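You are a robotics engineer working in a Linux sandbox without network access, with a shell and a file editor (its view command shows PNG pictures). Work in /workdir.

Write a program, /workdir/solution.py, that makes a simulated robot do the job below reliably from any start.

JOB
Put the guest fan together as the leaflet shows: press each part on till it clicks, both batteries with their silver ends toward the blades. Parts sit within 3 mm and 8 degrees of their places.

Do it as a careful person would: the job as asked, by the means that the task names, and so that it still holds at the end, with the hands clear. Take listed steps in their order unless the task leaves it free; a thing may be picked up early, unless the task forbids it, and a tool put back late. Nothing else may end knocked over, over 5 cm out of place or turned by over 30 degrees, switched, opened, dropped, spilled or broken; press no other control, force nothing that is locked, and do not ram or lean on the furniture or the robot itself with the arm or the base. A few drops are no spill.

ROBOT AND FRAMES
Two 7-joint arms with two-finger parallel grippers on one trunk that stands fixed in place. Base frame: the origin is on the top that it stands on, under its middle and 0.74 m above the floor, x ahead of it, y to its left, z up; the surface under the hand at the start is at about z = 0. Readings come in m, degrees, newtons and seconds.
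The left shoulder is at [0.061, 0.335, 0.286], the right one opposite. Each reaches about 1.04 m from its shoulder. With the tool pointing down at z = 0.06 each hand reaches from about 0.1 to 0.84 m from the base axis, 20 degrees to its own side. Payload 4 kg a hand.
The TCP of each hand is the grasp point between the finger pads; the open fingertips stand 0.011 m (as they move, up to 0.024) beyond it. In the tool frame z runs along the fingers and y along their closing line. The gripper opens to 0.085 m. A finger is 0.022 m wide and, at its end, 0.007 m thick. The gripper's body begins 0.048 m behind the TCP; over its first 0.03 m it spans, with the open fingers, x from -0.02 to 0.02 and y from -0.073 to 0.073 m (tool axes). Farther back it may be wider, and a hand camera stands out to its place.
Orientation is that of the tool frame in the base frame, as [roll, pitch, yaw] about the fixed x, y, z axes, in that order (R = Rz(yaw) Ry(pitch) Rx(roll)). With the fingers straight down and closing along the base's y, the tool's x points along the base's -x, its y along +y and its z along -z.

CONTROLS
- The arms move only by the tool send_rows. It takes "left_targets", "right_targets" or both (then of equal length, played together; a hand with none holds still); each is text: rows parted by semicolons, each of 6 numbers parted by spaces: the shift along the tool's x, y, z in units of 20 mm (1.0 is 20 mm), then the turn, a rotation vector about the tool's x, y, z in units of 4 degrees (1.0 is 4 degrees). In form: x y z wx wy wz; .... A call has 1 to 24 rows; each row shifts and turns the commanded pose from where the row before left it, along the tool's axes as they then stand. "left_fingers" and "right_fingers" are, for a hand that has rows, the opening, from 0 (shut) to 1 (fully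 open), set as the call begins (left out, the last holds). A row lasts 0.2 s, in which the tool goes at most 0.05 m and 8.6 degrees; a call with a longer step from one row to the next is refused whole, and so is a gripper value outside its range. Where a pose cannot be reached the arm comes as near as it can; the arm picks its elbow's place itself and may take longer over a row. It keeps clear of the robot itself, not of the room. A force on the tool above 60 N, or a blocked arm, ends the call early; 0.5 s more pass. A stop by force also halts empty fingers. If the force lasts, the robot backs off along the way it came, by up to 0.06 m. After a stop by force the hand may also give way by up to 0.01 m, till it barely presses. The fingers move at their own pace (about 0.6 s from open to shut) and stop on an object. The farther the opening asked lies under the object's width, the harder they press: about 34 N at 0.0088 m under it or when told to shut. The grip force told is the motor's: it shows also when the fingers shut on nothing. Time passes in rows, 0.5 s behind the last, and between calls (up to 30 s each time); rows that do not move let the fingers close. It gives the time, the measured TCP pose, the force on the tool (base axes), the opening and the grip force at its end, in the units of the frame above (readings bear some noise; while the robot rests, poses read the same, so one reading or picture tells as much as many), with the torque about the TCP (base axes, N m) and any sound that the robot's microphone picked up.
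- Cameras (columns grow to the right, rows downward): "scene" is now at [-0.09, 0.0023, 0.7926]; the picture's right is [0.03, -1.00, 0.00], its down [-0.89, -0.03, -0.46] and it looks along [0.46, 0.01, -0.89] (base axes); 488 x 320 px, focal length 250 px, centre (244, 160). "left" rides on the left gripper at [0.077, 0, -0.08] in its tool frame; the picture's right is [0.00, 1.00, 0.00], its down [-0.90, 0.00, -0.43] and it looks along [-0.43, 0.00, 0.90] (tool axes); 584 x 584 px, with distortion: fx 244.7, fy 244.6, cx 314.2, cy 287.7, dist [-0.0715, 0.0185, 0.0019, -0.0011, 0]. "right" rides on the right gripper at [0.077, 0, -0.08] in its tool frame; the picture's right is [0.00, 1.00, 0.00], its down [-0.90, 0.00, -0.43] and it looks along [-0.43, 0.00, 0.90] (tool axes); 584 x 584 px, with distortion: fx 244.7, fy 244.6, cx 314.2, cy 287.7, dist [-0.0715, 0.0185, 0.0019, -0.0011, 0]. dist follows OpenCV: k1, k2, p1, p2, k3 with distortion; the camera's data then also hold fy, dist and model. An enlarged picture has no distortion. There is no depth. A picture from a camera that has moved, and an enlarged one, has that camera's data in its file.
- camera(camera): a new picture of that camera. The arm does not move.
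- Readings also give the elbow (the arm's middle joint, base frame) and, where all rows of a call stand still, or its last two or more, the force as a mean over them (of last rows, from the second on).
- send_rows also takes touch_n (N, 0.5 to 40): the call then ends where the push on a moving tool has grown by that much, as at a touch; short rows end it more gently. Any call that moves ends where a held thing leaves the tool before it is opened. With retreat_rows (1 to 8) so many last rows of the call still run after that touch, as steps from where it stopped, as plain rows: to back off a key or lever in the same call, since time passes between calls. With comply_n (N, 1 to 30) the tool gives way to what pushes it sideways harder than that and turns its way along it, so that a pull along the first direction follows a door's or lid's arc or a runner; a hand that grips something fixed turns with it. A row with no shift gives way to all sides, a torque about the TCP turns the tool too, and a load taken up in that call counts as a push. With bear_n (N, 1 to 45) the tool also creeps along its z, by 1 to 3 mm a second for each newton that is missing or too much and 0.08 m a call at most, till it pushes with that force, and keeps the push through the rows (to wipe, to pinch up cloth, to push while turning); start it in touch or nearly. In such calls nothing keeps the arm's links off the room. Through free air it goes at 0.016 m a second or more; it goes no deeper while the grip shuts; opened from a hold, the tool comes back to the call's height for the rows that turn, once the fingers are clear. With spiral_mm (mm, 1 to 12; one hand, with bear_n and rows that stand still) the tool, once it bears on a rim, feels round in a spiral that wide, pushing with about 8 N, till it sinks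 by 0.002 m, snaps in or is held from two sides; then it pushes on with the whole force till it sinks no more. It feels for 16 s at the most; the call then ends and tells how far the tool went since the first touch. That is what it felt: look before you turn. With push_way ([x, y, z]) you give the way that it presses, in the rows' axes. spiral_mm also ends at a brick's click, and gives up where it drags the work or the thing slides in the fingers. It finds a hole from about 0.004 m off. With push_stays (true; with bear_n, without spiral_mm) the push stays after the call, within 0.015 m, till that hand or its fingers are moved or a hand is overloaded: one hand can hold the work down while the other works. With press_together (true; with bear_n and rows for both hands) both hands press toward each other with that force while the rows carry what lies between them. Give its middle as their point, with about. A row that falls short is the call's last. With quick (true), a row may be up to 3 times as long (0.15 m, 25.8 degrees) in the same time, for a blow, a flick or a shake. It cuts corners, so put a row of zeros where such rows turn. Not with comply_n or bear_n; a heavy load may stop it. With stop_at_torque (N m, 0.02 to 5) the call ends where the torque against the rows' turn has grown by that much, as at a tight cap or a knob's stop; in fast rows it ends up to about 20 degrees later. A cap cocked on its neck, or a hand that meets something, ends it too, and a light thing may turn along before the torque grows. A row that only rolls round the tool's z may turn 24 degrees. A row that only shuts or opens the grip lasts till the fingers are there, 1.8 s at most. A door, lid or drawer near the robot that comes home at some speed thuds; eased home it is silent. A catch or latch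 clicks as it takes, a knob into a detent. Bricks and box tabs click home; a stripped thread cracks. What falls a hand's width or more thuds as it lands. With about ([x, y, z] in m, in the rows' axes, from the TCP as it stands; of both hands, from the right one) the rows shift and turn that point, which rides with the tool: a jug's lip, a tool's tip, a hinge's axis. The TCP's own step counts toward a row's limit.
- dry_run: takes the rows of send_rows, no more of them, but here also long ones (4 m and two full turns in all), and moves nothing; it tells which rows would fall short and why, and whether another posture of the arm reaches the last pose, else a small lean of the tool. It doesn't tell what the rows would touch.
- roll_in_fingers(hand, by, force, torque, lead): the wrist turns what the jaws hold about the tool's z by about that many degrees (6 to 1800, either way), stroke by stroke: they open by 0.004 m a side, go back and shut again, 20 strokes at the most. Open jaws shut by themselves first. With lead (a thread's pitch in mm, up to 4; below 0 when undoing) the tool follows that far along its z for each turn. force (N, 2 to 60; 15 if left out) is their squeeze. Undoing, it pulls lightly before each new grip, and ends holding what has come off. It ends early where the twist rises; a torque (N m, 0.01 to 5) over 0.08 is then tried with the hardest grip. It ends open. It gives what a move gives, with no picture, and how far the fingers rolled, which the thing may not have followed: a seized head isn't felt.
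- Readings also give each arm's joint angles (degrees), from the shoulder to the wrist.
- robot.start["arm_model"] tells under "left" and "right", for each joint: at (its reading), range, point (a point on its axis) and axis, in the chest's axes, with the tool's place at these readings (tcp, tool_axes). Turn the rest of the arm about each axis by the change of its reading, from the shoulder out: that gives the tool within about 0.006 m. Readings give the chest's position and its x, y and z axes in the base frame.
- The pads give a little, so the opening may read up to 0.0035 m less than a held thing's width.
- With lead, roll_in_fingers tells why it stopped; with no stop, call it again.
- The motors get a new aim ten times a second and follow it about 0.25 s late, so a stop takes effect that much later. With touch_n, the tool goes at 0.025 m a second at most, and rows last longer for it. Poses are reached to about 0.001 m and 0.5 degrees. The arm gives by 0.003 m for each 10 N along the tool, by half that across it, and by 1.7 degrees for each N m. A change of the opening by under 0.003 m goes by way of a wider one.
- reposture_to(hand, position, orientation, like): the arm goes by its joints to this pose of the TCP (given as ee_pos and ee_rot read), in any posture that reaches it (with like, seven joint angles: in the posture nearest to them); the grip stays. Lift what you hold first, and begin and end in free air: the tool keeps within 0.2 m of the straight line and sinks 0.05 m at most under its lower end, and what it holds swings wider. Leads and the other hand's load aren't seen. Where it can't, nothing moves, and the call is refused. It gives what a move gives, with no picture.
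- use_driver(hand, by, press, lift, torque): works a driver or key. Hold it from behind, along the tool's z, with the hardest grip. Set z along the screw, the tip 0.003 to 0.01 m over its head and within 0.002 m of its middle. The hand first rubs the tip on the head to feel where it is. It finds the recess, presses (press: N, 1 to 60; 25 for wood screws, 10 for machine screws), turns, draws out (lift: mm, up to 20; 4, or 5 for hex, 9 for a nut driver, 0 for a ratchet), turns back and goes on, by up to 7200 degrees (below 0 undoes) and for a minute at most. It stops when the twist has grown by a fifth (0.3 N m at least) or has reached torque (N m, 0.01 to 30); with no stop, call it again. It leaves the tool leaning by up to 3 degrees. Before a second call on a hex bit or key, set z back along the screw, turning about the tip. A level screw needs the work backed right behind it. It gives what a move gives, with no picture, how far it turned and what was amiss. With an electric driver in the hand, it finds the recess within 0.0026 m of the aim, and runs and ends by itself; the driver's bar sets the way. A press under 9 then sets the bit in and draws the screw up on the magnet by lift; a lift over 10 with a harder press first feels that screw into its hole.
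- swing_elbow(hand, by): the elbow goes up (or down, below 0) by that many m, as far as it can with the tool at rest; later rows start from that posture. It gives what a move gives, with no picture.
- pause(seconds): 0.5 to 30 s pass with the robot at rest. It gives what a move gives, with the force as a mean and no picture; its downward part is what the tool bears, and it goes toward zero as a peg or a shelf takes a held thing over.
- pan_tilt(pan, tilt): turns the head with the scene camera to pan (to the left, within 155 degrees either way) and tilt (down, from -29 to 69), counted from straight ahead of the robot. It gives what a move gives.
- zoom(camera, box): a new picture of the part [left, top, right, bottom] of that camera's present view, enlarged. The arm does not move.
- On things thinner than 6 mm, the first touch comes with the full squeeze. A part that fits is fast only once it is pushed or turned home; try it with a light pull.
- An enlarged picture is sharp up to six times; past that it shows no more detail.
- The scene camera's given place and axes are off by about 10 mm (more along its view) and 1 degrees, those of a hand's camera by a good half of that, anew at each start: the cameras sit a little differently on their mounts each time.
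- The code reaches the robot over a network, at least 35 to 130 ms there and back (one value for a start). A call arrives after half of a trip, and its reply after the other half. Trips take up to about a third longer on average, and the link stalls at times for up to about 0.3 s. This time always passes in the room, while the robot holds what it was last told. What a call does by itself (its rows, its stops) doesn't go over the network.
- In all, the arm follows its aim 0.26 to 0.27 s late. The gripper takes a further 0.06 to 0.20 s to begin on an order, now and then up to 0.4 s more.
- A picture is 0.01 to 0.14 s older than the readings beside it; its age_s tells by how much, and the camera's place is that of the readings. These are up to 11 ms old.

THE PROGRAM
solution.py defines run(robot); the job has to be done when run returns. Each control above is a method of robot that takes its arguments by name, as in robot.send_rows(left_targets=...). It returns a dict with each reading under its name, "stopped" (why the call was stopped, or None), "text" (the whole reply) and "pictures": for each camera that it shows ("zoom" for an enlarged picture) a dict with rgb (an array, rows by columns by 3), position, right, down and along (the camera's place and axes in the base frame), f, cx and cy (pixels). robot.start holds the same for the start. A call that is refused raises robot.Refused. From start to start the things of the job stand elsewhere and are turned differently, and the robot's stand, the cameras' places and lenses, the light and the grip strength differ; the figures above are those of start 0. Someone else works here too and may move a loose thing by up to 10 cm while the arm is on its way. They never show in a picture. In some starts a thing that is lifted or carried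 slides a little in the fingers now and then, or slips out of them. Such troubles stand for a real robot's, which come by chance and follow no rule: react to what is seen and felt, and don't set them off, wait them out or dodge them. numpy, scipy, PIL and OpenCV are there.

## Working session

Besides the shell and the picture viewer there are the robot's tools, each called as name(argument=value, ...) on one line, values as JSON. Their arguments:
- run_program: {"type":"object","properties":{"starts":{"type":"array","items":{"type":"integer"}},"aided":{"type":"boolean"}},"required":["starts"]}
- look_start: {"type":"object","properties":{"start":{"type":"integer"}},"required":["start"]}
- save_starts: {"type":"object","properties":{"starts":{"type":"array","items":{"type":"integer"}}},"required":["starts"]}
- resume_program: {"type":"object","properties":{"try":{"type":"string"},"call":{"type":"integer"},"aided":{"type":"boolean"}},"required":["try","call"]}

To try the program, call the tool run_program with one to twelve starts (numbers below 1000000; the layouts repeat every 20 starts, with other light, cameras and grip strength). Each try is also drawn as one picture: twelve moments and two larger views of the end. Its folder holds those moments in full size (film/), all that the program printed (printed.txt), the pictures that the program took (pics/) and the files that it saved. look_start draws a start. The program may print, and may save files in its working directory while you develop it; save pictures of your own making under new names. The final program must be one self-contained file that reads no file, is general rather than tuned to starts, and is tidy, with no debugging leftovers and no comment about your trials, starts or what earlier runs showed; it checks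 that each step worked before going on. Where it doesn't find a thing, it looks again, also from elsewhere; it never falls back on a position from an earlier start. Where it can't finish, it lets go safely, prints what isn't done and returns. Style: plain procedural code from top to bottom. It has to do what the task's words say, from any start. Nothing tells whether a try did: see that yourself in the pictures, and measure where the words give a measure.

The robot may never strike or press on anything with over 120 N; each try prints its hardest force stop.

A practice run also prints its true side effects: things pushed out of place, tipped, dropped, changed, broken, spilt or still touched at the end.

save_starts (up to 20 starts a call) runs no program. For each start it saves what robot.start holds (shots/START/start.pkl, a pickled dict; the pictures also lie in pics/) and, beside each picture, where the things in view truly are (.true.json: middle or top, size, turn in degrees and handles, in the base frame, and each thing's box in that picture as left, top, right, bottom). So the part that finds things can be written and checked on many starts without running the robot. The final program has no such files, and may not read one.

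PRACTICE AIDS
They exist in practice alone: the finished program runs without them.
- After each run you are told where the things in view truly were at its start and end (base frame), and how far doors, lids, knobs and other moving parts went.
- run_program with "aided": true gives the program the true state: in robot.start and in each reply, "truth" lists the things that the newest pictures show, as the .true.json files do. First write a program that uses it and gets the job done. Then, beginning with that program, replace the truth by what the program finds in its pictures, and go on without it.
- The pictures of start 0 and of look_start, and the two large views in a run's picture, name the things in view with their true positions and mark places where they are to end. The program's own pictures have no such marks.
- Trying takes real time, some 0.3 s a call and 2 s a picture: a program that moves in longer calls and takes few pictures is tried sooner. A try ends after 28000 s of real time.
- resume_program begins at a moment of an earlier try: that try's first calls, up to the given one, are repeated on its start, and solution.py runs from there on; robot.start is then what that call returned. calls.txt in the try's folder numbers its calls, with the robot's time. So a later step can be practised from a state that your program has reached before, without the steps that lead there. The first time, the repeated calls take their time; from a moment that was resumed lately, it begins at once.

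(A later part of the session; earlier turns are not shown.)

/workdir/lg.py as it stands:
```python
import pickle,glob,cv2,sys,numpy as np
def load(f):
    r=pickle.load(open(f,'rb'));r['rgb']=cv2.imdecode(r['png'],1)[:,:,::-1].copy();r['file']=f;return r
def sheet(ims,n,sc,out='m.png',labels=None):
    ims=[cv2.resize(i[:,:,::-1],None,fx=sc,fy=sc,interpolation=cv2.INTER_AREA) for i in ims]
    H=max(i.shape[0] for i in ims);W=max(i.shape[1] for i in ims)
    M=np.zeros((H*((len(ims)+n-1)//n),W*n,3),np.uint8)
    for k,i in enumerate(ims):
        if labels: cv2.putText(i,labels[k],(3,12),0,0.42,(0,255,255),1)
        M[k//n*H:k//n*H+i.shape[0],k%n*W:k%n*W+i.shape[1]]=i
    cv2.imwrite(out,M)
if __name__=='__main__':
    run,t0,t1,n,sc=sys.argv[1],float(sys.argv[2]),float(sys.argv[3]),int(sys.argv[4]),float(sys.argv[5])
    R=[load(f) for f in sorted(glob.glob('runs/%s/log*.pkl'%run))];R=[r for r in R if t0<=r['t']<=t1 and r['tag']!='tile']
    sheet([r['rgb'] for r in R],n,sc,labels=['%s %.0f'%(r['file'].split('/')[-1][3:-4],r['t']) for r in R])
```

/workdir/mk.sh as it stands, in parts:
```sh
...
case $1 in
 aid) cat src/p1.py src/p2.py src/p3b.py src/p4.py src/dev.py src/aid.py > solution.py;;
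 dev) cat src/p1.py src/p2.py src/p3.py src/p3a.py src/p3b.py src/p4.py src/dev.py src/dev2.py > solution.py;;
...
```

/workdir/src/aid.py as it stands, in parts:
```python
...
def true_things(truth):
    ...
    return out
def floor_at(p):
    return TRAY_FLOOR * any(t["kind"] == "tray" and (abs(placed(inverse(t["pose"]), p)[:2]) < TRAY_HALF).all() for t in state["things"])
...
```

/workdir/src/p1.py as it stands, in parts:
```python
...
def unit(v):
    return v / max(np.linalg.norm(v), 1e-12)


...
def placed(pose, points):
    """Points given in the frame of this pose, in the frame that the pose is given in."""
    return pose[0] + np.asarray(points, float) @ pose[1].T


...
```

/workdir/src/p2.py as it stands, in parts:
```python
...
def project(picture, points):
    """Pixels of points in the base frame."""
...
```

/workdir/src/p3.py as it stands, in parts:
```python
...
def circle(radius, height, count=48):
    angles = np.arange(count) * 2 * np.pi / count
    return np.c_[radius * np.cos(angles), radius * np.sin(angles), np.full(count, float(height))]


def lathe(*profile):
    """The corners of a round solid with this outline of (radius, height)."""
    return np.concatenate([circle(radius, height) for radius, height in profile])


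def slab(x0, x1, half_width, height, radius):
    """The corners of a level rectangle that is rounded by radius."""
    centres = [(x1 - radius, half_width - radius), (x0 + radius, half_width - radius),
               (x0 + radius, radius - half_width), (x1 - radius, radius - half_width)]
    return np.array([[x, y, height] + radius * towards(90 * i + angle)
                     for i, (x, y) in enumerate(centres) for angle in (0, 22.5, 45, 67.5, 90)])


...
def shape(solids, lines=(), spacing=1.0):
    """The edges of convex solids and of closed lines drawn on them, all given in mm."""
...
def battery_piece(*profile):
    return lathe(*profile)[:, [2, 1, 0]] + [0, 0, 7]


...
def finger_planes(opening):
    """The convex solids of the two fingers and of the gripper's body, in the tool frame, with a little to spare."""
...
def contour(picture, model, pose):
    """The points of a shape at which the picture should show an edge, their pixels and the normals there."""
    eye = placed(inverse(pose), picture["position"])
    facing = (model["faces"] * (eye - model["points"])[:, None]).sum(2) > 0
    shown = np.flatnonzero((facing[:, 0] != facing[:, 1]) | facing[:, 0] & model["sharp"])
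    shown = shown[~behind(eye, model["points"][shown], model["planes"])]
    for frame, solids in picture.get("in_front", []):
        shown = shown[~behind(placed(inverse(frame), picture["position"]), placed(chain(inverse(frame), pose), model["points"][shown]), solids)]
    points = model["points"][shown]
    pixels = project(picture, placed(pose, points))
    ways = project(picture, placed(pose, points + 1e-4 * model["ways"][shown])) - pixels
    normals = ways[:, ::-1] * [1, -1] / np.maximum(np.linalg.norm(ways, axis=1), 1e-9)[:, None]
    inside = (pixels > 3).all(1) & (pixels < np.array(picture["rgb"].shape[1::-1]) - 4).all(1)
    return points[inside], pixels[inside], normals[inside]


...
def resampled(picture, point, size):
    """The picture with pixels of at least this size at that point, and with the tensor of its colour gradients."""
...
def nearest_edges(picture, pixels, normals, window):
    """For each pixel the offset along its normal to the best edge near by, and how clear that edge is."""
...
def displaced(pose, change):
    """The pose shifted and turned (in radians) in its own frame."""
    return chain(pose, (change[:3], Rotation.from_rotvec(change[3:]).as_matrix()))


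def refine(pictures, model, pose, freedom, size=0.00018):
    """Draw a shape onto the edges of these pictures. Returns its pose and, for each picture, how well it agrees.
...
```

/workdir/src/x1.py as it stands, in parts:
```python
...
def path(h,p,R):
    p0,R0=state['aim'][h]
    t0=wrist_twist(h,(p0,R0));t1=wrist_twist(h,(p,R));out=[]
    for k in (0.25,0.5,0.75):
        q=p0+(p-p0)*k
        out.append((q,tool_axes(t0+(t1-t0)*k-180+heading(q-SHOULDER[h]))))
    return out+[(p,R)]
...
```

View /workdir/m.png

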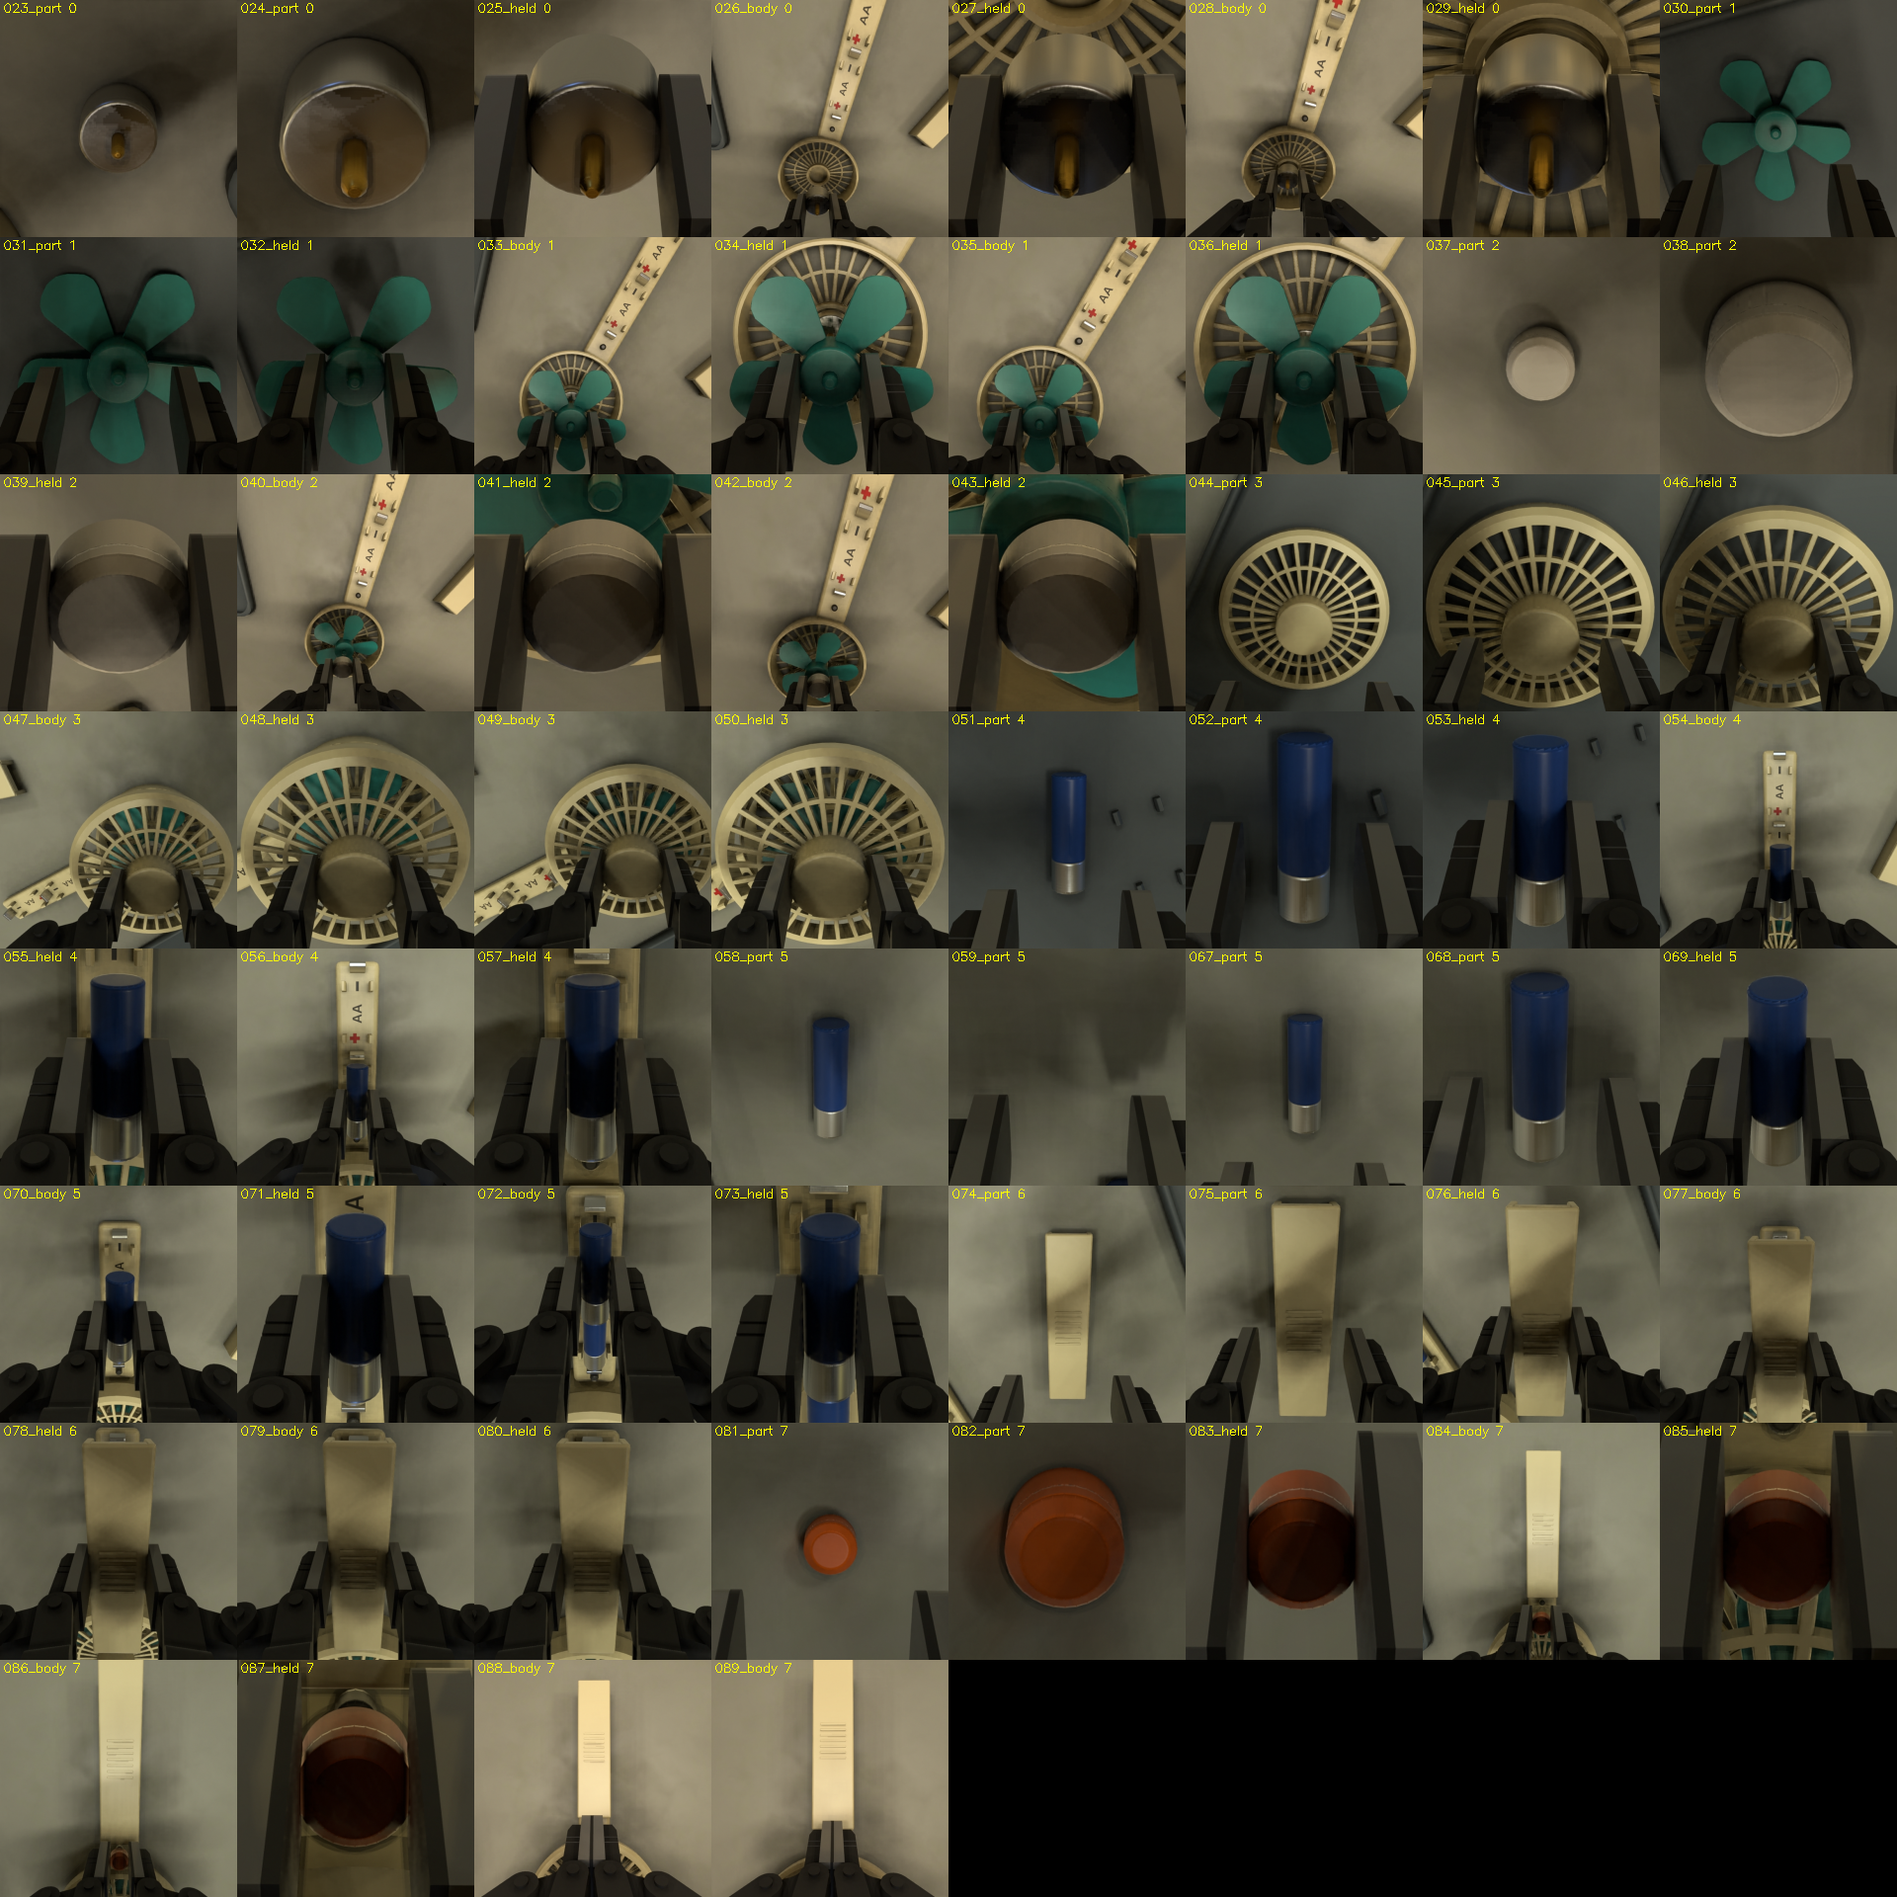

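```bash
cd /workdir; cat > tv.py <<'E'
import glob,sys,time
from lg import load,sheet
import os
src=''.join(open('src/%s.py'%n).read() for n in ('p1','p2','p3','p3a') if os.path.exists('src/%s.py'%n))
exec(compile(src,'src','exec'))
_a=open('src/aid.py').read()
exec(_a[_a.index('NAMES ='):_a.index('def floor_at')])
np.set_printoptions(precision=2,suppress=True,linewidth=200)
RUNS=['017_start42']+['022_start%d'%s for s in (40,45,47,49,51,52)]
def logs(tag,runs=RUNS):
    return [load(f) for r in runs for f in sorted(glob.glob('runs/%s/log*_%s.pkl'%(r,tag)))]
def truth_of(r,kind,near):
    L=[t for t in true_things(r['truth'] or []) if t['kind']==kind]
    return min(L,key=lambda t:np.linalg.norm(t['pose'][0]-near)) if L else None
def overlay(r,model,pose,col=(255,255,0),im=None,gain=1.6):
    if im is None: im=np.clip(r['rgb']*gain,0,255).astype(np.uint8)
    for p in contour(r,model,pose)[1]: cv2.circle(im,tuple(np.round(p*4).astype(int)),4,col,-1,cv2.LINE_AA,2)
    return im
def fingers(r):
    r['in_front']=[(r['tool'],finger_planes(r['opening']))]
    return r
E
python - <<'E'
from tv import *
P=[fingers(r) for r in logs('part',['022_start40'])]
ims=[];lab=[]
for r in P:
    t=truth_of(r,r['kind'],r['guess'][0])
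    if r['margin']>0.01 and r['kind'] not in('cover','guard'): continue
    t0=time.time()
    pose,ag=refine([r],SHAPES[r['kind']],t['pose'],[.002,.002,0,0,0,3 if r['kind'] in('battery','cover') else 0])
    print(r['kind'],(pose[0]-t['pose'][0])*1e3,ag,round(time.time()-t0,2))
    ims.append(overlay(r,SHAPES[r['kind']],pose))
sheet(ims,4,0.85)
E
```

```text
motor [-0.07  0.45  0.  ] [0.7371416192974154] 0.04
rotor [0.61 0.19 0.  ] [0.7083592755519942] 0.11
rotor cap [ 0.04 -0.54  0.  ] [0.732810372172821] 0.02
guard [0.63 0.02 0.  ] [0.7622877147934755] 0.13
guard [ 1.18 -0.34  0.  ] [0.7343810599750773] 0.09
battery [ 0.39 -0.57  0.  ] [0.7427066228266005] 0.05
battery [0. 0. 0.] [0.0] 0.01
battery [ 0.78 -0.63  0.  ] [0.7161793282425445] 0.05
cover [ 0.74 -0.48  0.  ] [0.9353652998546984] 0.1
cover [ 0.38 -0.07  0.  ] [0.8200791403280562] 0.09
switch cap [0.59 0.14 0.  ] [0.84971786539277] 0.02
```

View /workdir/m.png

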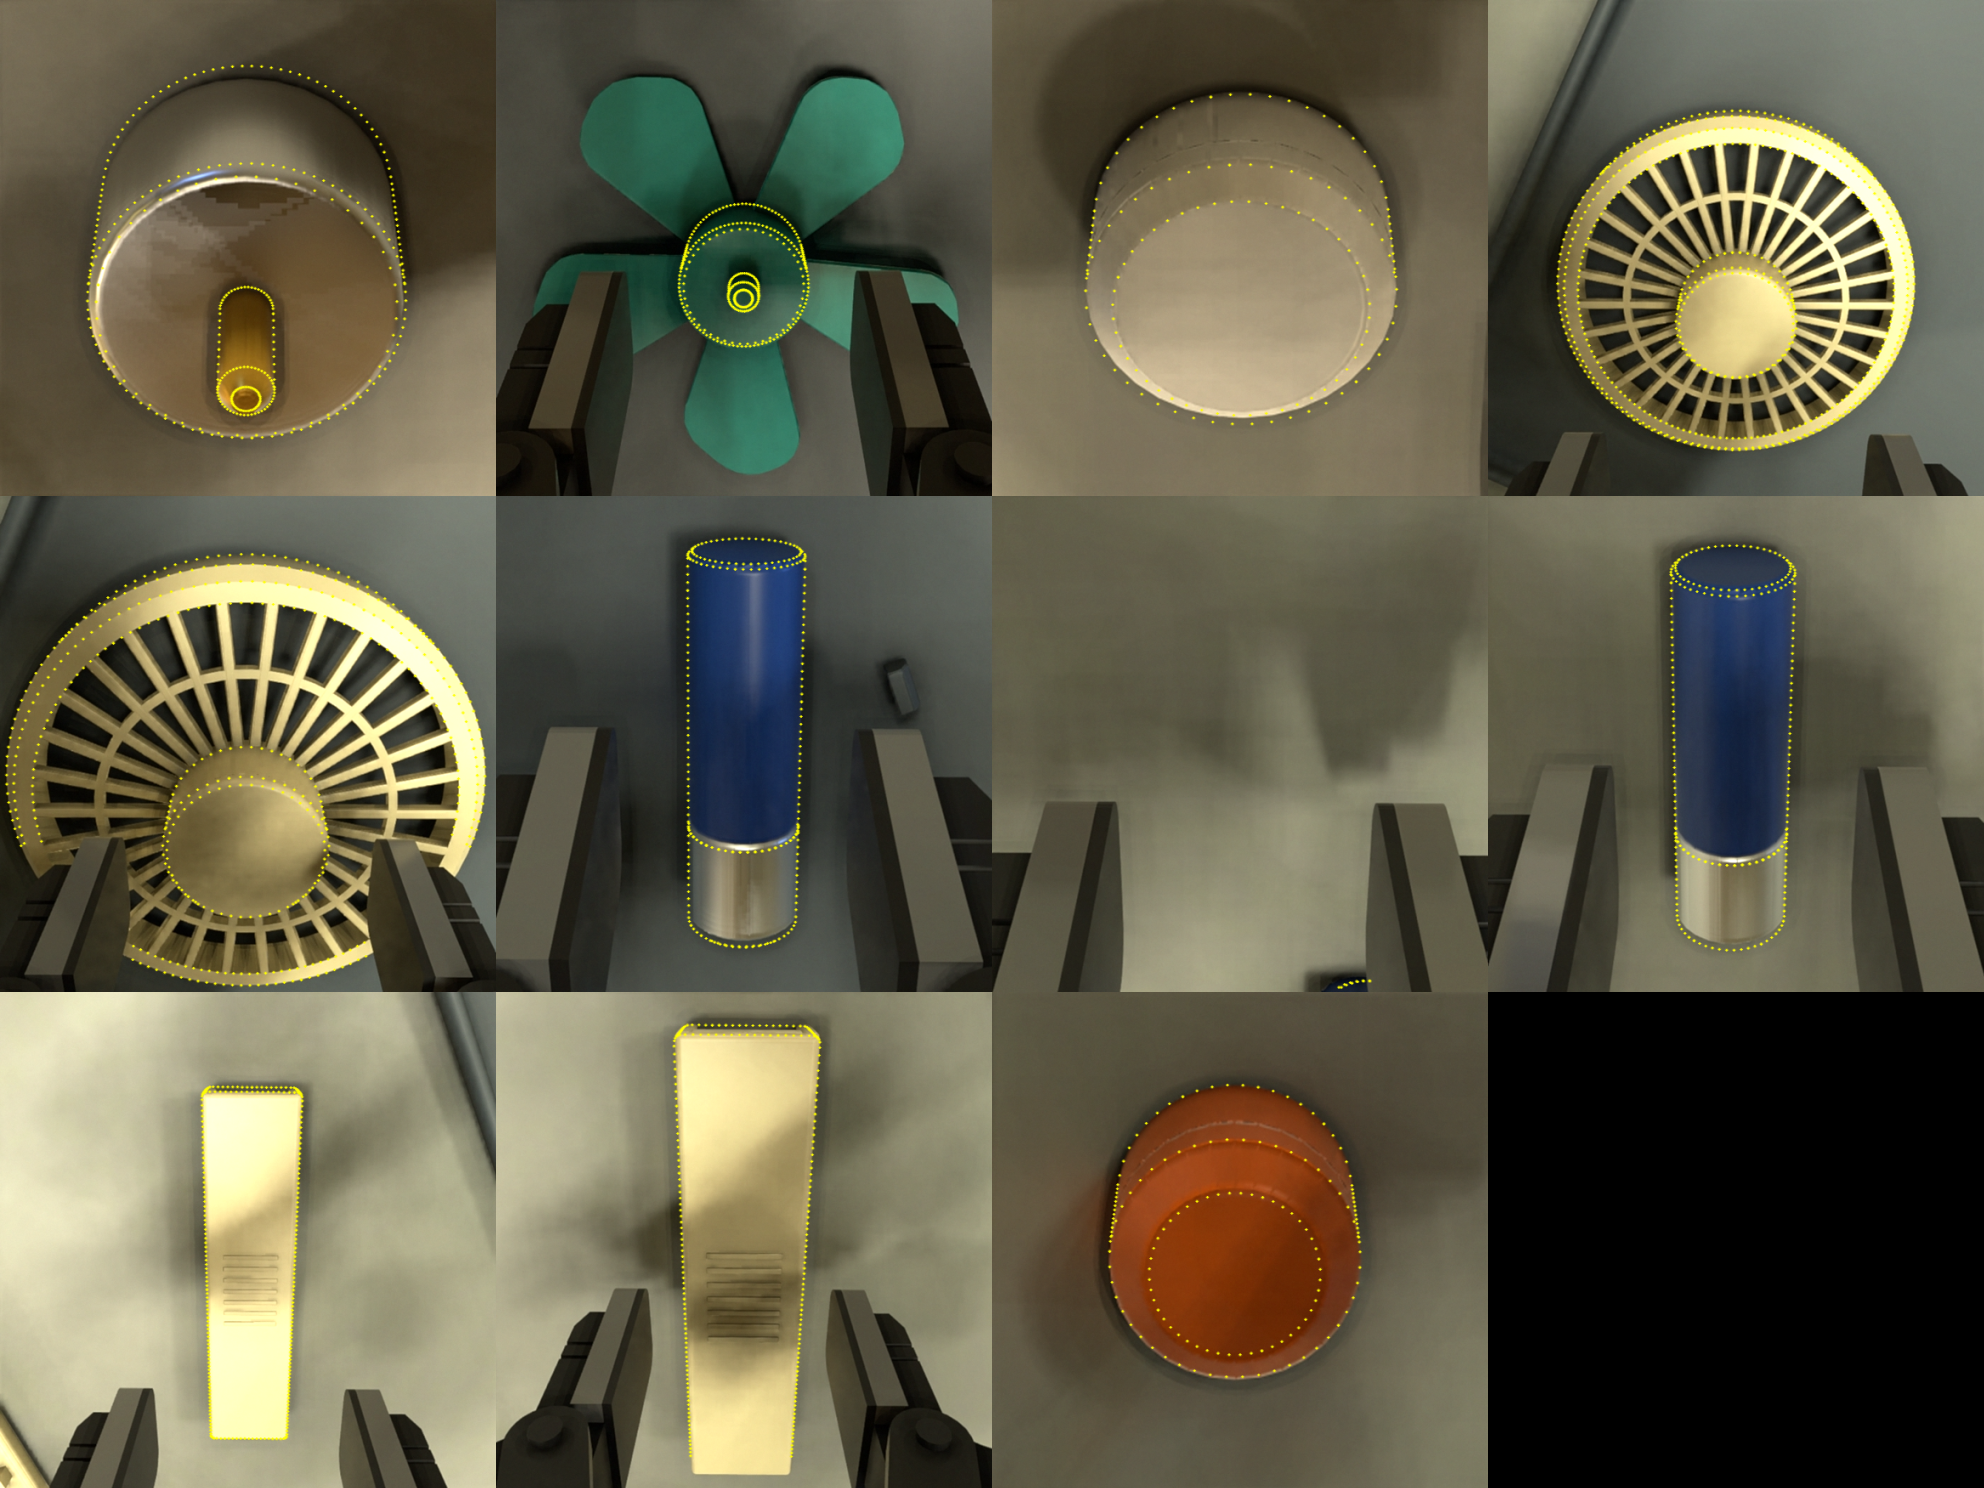

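```bash
cd /workdir; cat > fitdim.py <<'E'
from tv import *
P=[fingers(r) for r in logs('part')]
def instances(kind):
    out=[]
    for a,b in zip(P,P[1:]):
        if a['kind']==kind==b['kind'] and a['margin']>0.01 and b['margin']<0.01:
            t=truth_of(b,kind,b['guess'][0]);ta=truth_of(a,kind,a['guess'][0])
            if t and ta and t['tilt']<2 and np.linalg.norm(t['pose'][0]-ta['pose'][0])<0.002 and np.linalg.norm(t['pose'][0]-b['guess'][0])<0.004: out.append([[a,b],t['pose'],t['pose']])
    return out
def fit(kind,build,x0,prior,free,iters=8,I=None,size=0.00014):
    I=I or instances(kind);x=np.array(x0,float)
    for it in range(iters):
        M=build(x);Ms=[build(x+0.3*e) for e in np.eye(len(x))]
        A=[];b=[];W=[];ags=[]
        for k,inst in enumerate(I):
            inst[1],ag=refine(inst[0],M,inst[1],free);ags+=ag
            for pic in inst[0]:
                pic=resampled(pic,inst[1][0],size)
                pts,px,nm=contour(pic,M,inst[1])
                if len(pts)<10: continue
                off,cl=nearest_edges(pic,px,nm,4 if it<4 else 2.5)
                J=np.zeros((len(pts),len(x)+3*len(I)))
                from scipy.spatial import cKDTree
                for j,M2 in enumerate(Ms):
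                    # displacement: nearest point on the changed shape's edges, measured across the edge
                    d,i=cKDTree(np.c_[M2['points'],0.002*abs(M2['ways'])]).query(np.c_[pts,0.002*abs(M['ways'][cKDTree(M['points']).query(pts)[1]])])
                    v=M2['points'][i]-pts;w=M2['ways'][i];v-=w*(v*w).sum(1)[:,None]
                    J[:,j]=((project(pic,placed(inst[1],pts+v))-px)*nm).sum(1)/0.3
                for j,ax in enumerate((0,1,5)):
                    if free[ax]: J[:,len(x)+3*k+j]=((project(pic,placed(displaced(inst[1],1e-5*np.eye(6)[ax]),pts))-px)*nm).sum(1)*100
                A.append(J);b.append(off);W.append(cl**2/(1+(off/1.2)**2)**2)
        A,b,W=map(np.concatenate,(A,b,W))
        H=(A.T*W)@A*0.1;g=(A.T*W)@b*0.1
        D=np.r_[1/np.array(prior,float)**2,np.full(3*len(I),1e-2)]
        s=np.linalg.solve(H+np.diag(D),g-D*np.r_[x-x0,np.zeros(3*len(I))]);x=x+s[:len(x)]
    print(kind,len(I),x,'agree %.2f'%np.mean(ags))
    d=np.array([(i[1][0]-i[2][0])*1e3 for i in I]);cam=np.array([unit((i[0][-1]['position']-i[1][0])*[1,1,0]) for i in I])
    print('   err',d[:,:2].T.round(1).tolist(),'toward cam %.2f'%(d*cam).sum(1).mean())
    return x,I
if __name__=='__main__':
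    ims=[]
    for kind,build,x0,free in [
     ('motor',lambda x:shape([lathe((x[0],0),(x[0],x[1]),(x[2],x[3])),lathe((x[4],x[3]),(x[4],x[5]),(1,x[6]))]),[11.6,17.3,11,18,2,29,30],0),
     ('rotor',lambda x:shape([lathe((x[0],0),(x[0],x[1]),(x[2],x[3])),lathe((x[4],x[3]),(x[4],x[5]),(1.6,x[6]))]),[11.9,15,11,16,2.7,21,22],0),
     ('rotor cap',lambda x:shape([lathe((x[0],0),(x[4],x[1]),(x[2],x[3]))]),[10.4,9,8.6,11,10.2],0),
     ('switch cap',lambda x:shape([lathe((x[0],0),(x[4],x[1]),(x[2],x[3]))],spacing=.7),[7,9.8,4.7,12,7],0),
     ('guard',lambda x:shape([lathe((x[0],0),(x[0],x[1]),(x[2],x[3])),lathe((x[4],x[5]),(x[4],x[6]),(x[7],x[8]))],[circle(x[9],x[10])],2.5),[55.2,13.2,53,16.4,17.5,17,31,16.5,32.5,48.8,16.5],0),
     ('battery',lambda x:shape([battery_piece((x[0]-.6,x[1]-.5),(x[0],x[1]),(x[0],x[2])),battery_piece((x[3],x[2]),(x[3],x[4]),(x[3]-.5,x[4]+.5))]),[6.8,-24,-11,7,24.5],3),
     ('cover',lambda x:shape([np.r_[slab(-x[0],x[0],x[1],0,1.5),slab(-x[2],x[2],x[3],x[4],1.5)]],spacing=1.5),[62,14.5,62,14.5,17.5],3)]:
        x,I=fit(kind,build,x0,np.full(len(x0),.7),[.002,.002,0,0,0,free])
        ims.append(overlay(I[2][0][1],build(x),I[2][1]))
    sheet(ims,4,.85)
E
python fitdim.py
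```

```text
motor 7 [11.62 17.04 11.09 17.63  1.96 28.25 29.98] agree 0.69
   err [[1.4, 0.5, 0.0, 0.0, 0.6, 0.4, 0.4], [1.1, 0.0, -0.3, 0.6, -0.7, 0.2, -0.8]] toward cam 0.32
rotor 7 [11.99 15.81 11.35 16.77  2.89 20.99 21.91] agree 0.71
   err [[-0.2, 0.7, 0.9, -0.7, -0.1, 0.3, -0.1], [0.3, 0.2, -0.5, 0.3, -0.1, -0.7, -0.6]] toward cam 0.12
rotor cap 6 [10.44  9.05  8.53 11.19 10.52] agree 0.81
   err [[0.5, 0.1, 0.3, -0.4, -0.3, -0.4], [0.6, -0.4, -0.3, 0.2, -0.5, -0.8]] toward cam -0.06
switch cap 6 [ 6.93 10.2   4.69 12.18  7.  ] agree 0.85
   err [[0.9, 0.2, 0.8, -0.1, -0.0, 0.1], [0.6, 0.8, -0.2, -0.9, 1.1, -1.0]] toward cam -0.17
guard 6 [55.92 13.01 53.12 16.11 17.49 16.1  31.38 16.8  32.57 49.01 16.06] agree 0.76
   err [[0.9, 0.5, -0.1, 0.3, 0.8, -0.2], [0.3, 0.2, -0.7, 1.1, -0.3, -1.2]] toward cam 0.41
battery 18 [  6.96 -23.9  -10.84   6.9   24.23] agree 0.72
   err [[0.1, 1.3, -0.2, 0.8, 0.4, 0.9, 0.3, 0.3, -0.5, -0.3, -0.4, -0.9, -1.1, -0.9, -1.2, -0.7, 0.3, -1.3], [0.2, 0.5, -1.0, -1.7, -0.4, -0.3, 0.2, 1.6, 0.4, -0.2, -0.6, -0.5, -0.0, 0.1, -0.7, -0.3, -0.8, -1.0]] toward cam 0.45
cover 4 [62.23 14.59 62.16 14.43 17.19] agree 0.91
   err [[0.1, 0.6, 0.1, 0.0], [0.7, -0.4, -1.0, 0.5]] toward cam 0.23
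```

View /workdir/m.png

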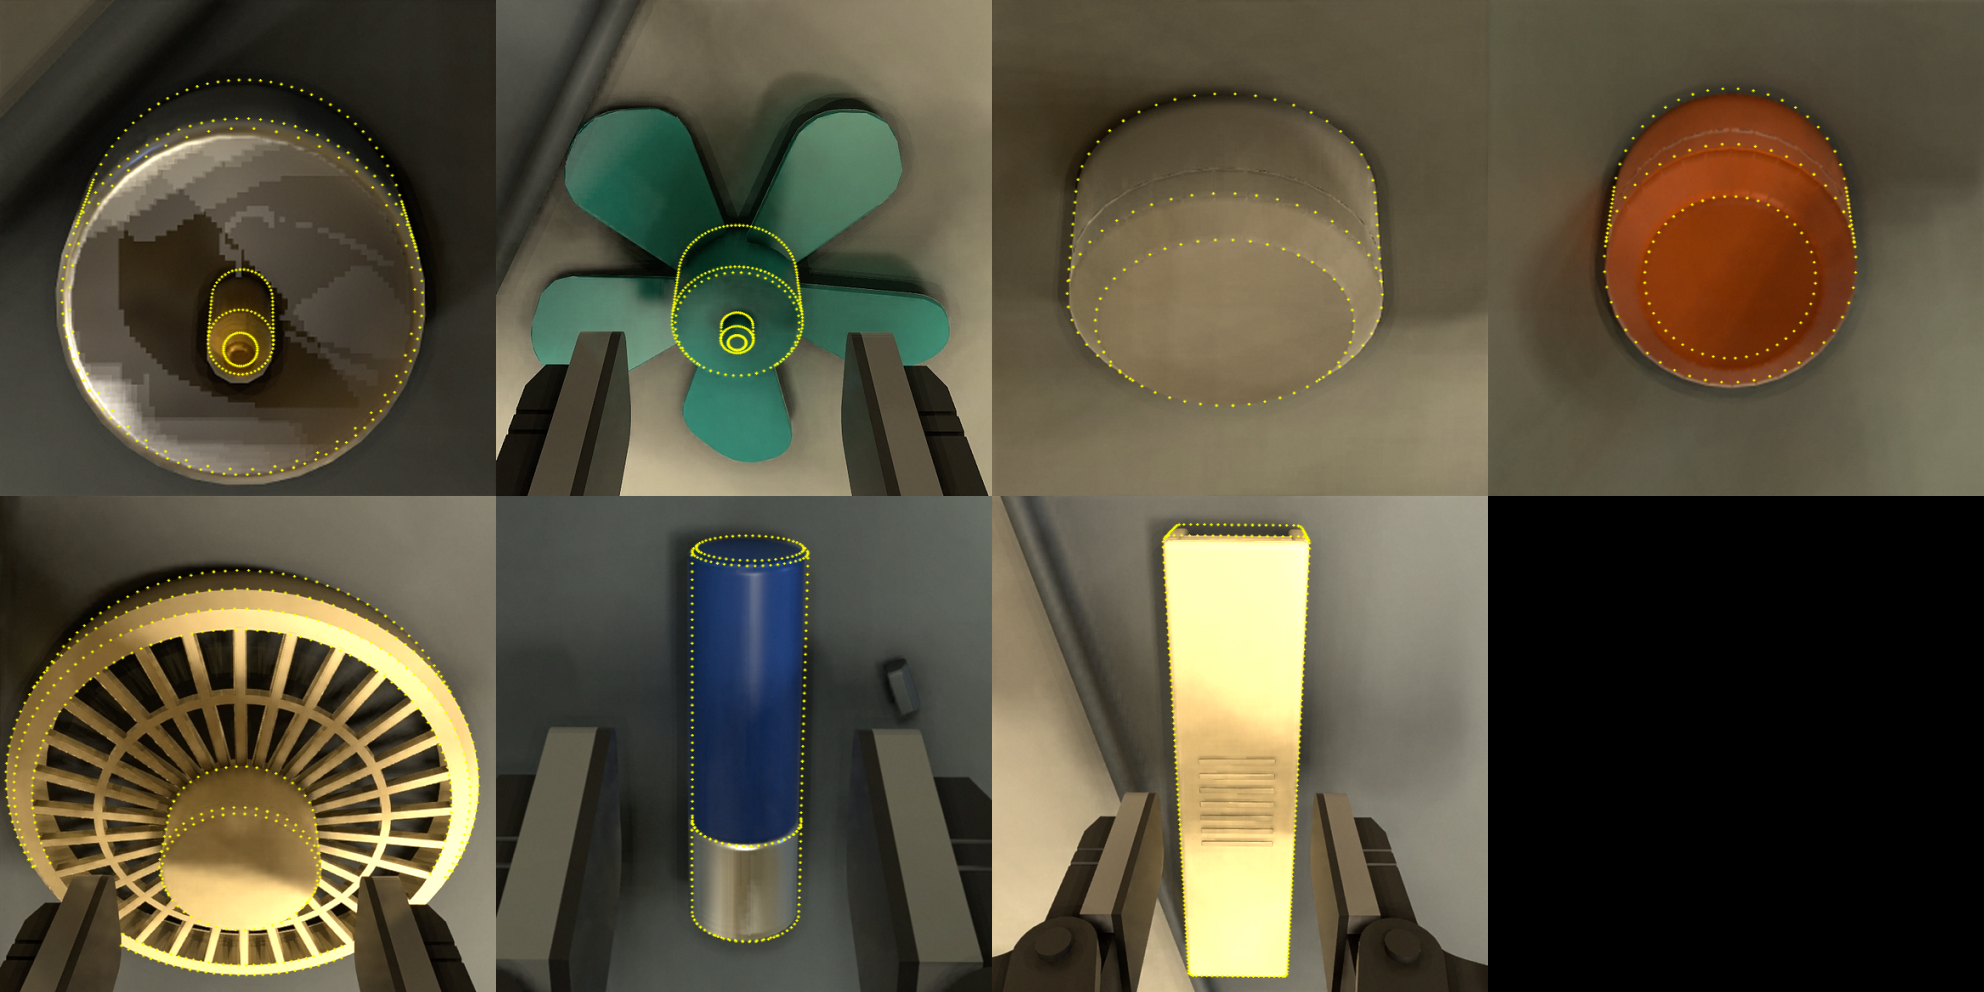

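```bash
cd /workdir; python - <<'E'
from fitdim import *
build=lambda x:shape([lathe((x[0]-1,0),(x[0]-.7,.12),(x[0]-.4,.3),(x[0]-.12,.7),(x[0],1.1),(x[0],x[1]-1.1),(x[0]-.12,x[1]-.7),(x[0]-.35,x[1]-.35),(x[0]-.7,x[1]-.1),(x[0]-1.1,x[1])),lathe((x[2],x[1]),(x[2],x[3]),(x[5],x[4]))],spacing=.8)
x,I=fit('motor',build,[12,18,2,28.3,30,1],[.3]*6,[.002,.002,0,0,0,0])
sheet([overlay(i[0][1],build(x),i[1],gain=2) for i in I]+[overlay(I[2][0][0],build(x),I[2][1],gain=2)],4,.85)
E
```

```text
motor 7 [11.93 17.81  1.95 28.3  30.02  0.99] agree 0.75
   err [[1.1, 0.2, 0.3, 0.1, 0.8, 0.4, 0.5], [1.0, 0.2, -0.7, 0.6, -0.7, 0.2, -0.8]] toward cam 0.30
```

View /workdir/m.png

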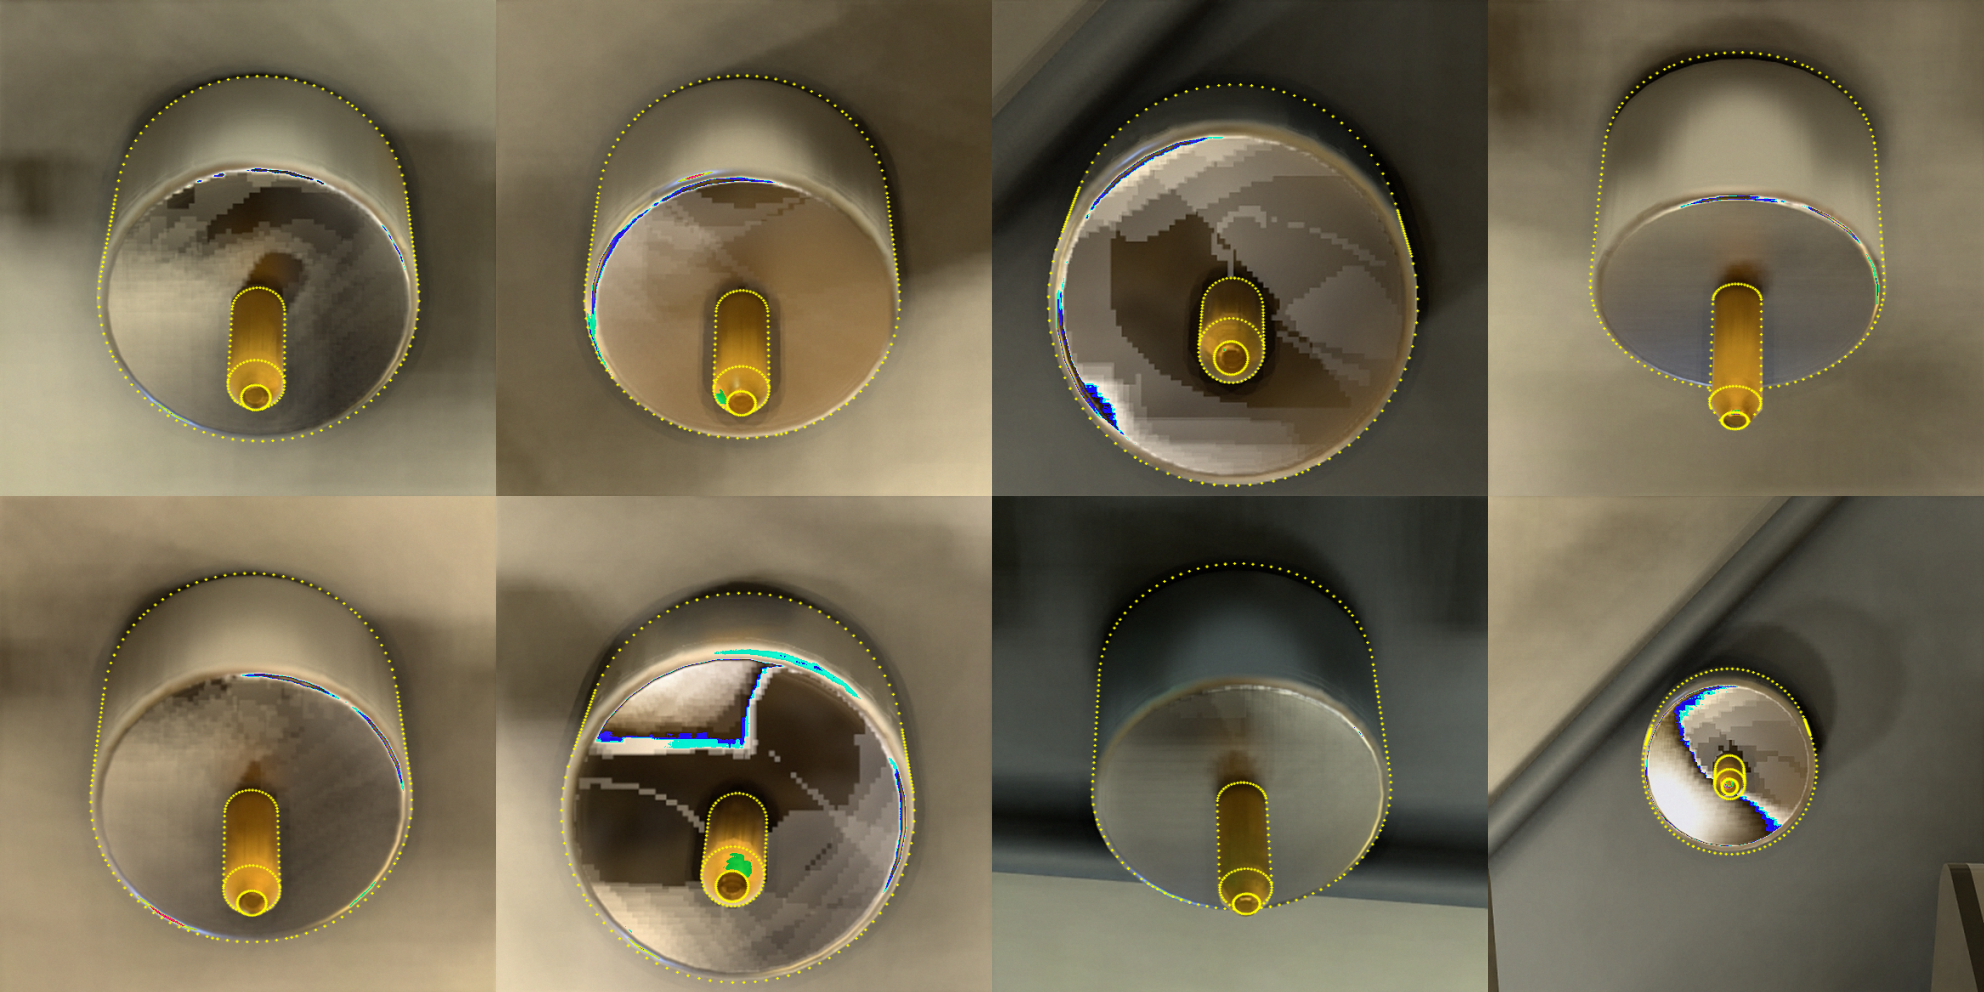

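```bash
cd /workdir; sed -i 's/r\[.rgb.\]\*gain/r["rgb"].astype(float)*gain/' tv.py; cat >> tv.py <<'E'
def rectify(r,pose,x0,x1,y0,y1,z,s=8,gain=1.5,grid=10):
    X,Y=np.meshgrid(np.arange(x0,x1,1/s),np.arange(y1,y0,-1/s))
    px=project(r,placed(pose,np.stack([X,Y,X*0+z],-1).reshape(-1,3)/1000)).reshape(X.shape+(2,)).astype(np.float32)
    im=np.clip(cv2.remap(r['rgb'],px[...,0],px[...,1],cv2.INTER_CUBIC).astype(float)*gain,0,255).astype(np.uint8)
    if grid:
        for x in np.arange(np.ceil(x0/grid)*grid,x1,grid):
            for y in np.arange(np.ceil(y0/grid)*grid,y1,grid): cv2.circle(im,(int((x-x0)*s),int((y1-y)*s)),1,(255,0,255),-1)
            cv2.putText(im,'%d'%x,(int((x-x0)*s)-6,im.shape[0]-3),0,.35,(255,0,255),1)
    return im
E
python - <<'E'
from fitdim import *
I=instances('rotor');ims=[]
for i in I[:3]:
    pose,_=refine(i[0],SHAPES['rotor'],i[1],[.002,.002,0,0,0,0])
    ims.append(rectify(i[0][0],pose,-48,48,-48,48,4.5,6))
sheet(ims,3,1)
C=logs('cal',['022_start40','022_start52'])
ims=[]
for r in logs('body'):
    if r['step'] in (1,2) and r['margin']<0.01 and len(ims)<3:
        t=truth_of(r,'body',np.zeros(3));ims.append(rectify(r,t['pose'],40,205,-22,22,12,10,1.1))
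sheet(ims,1,1,out='m2.png')
E
```

```text
(no output)
```

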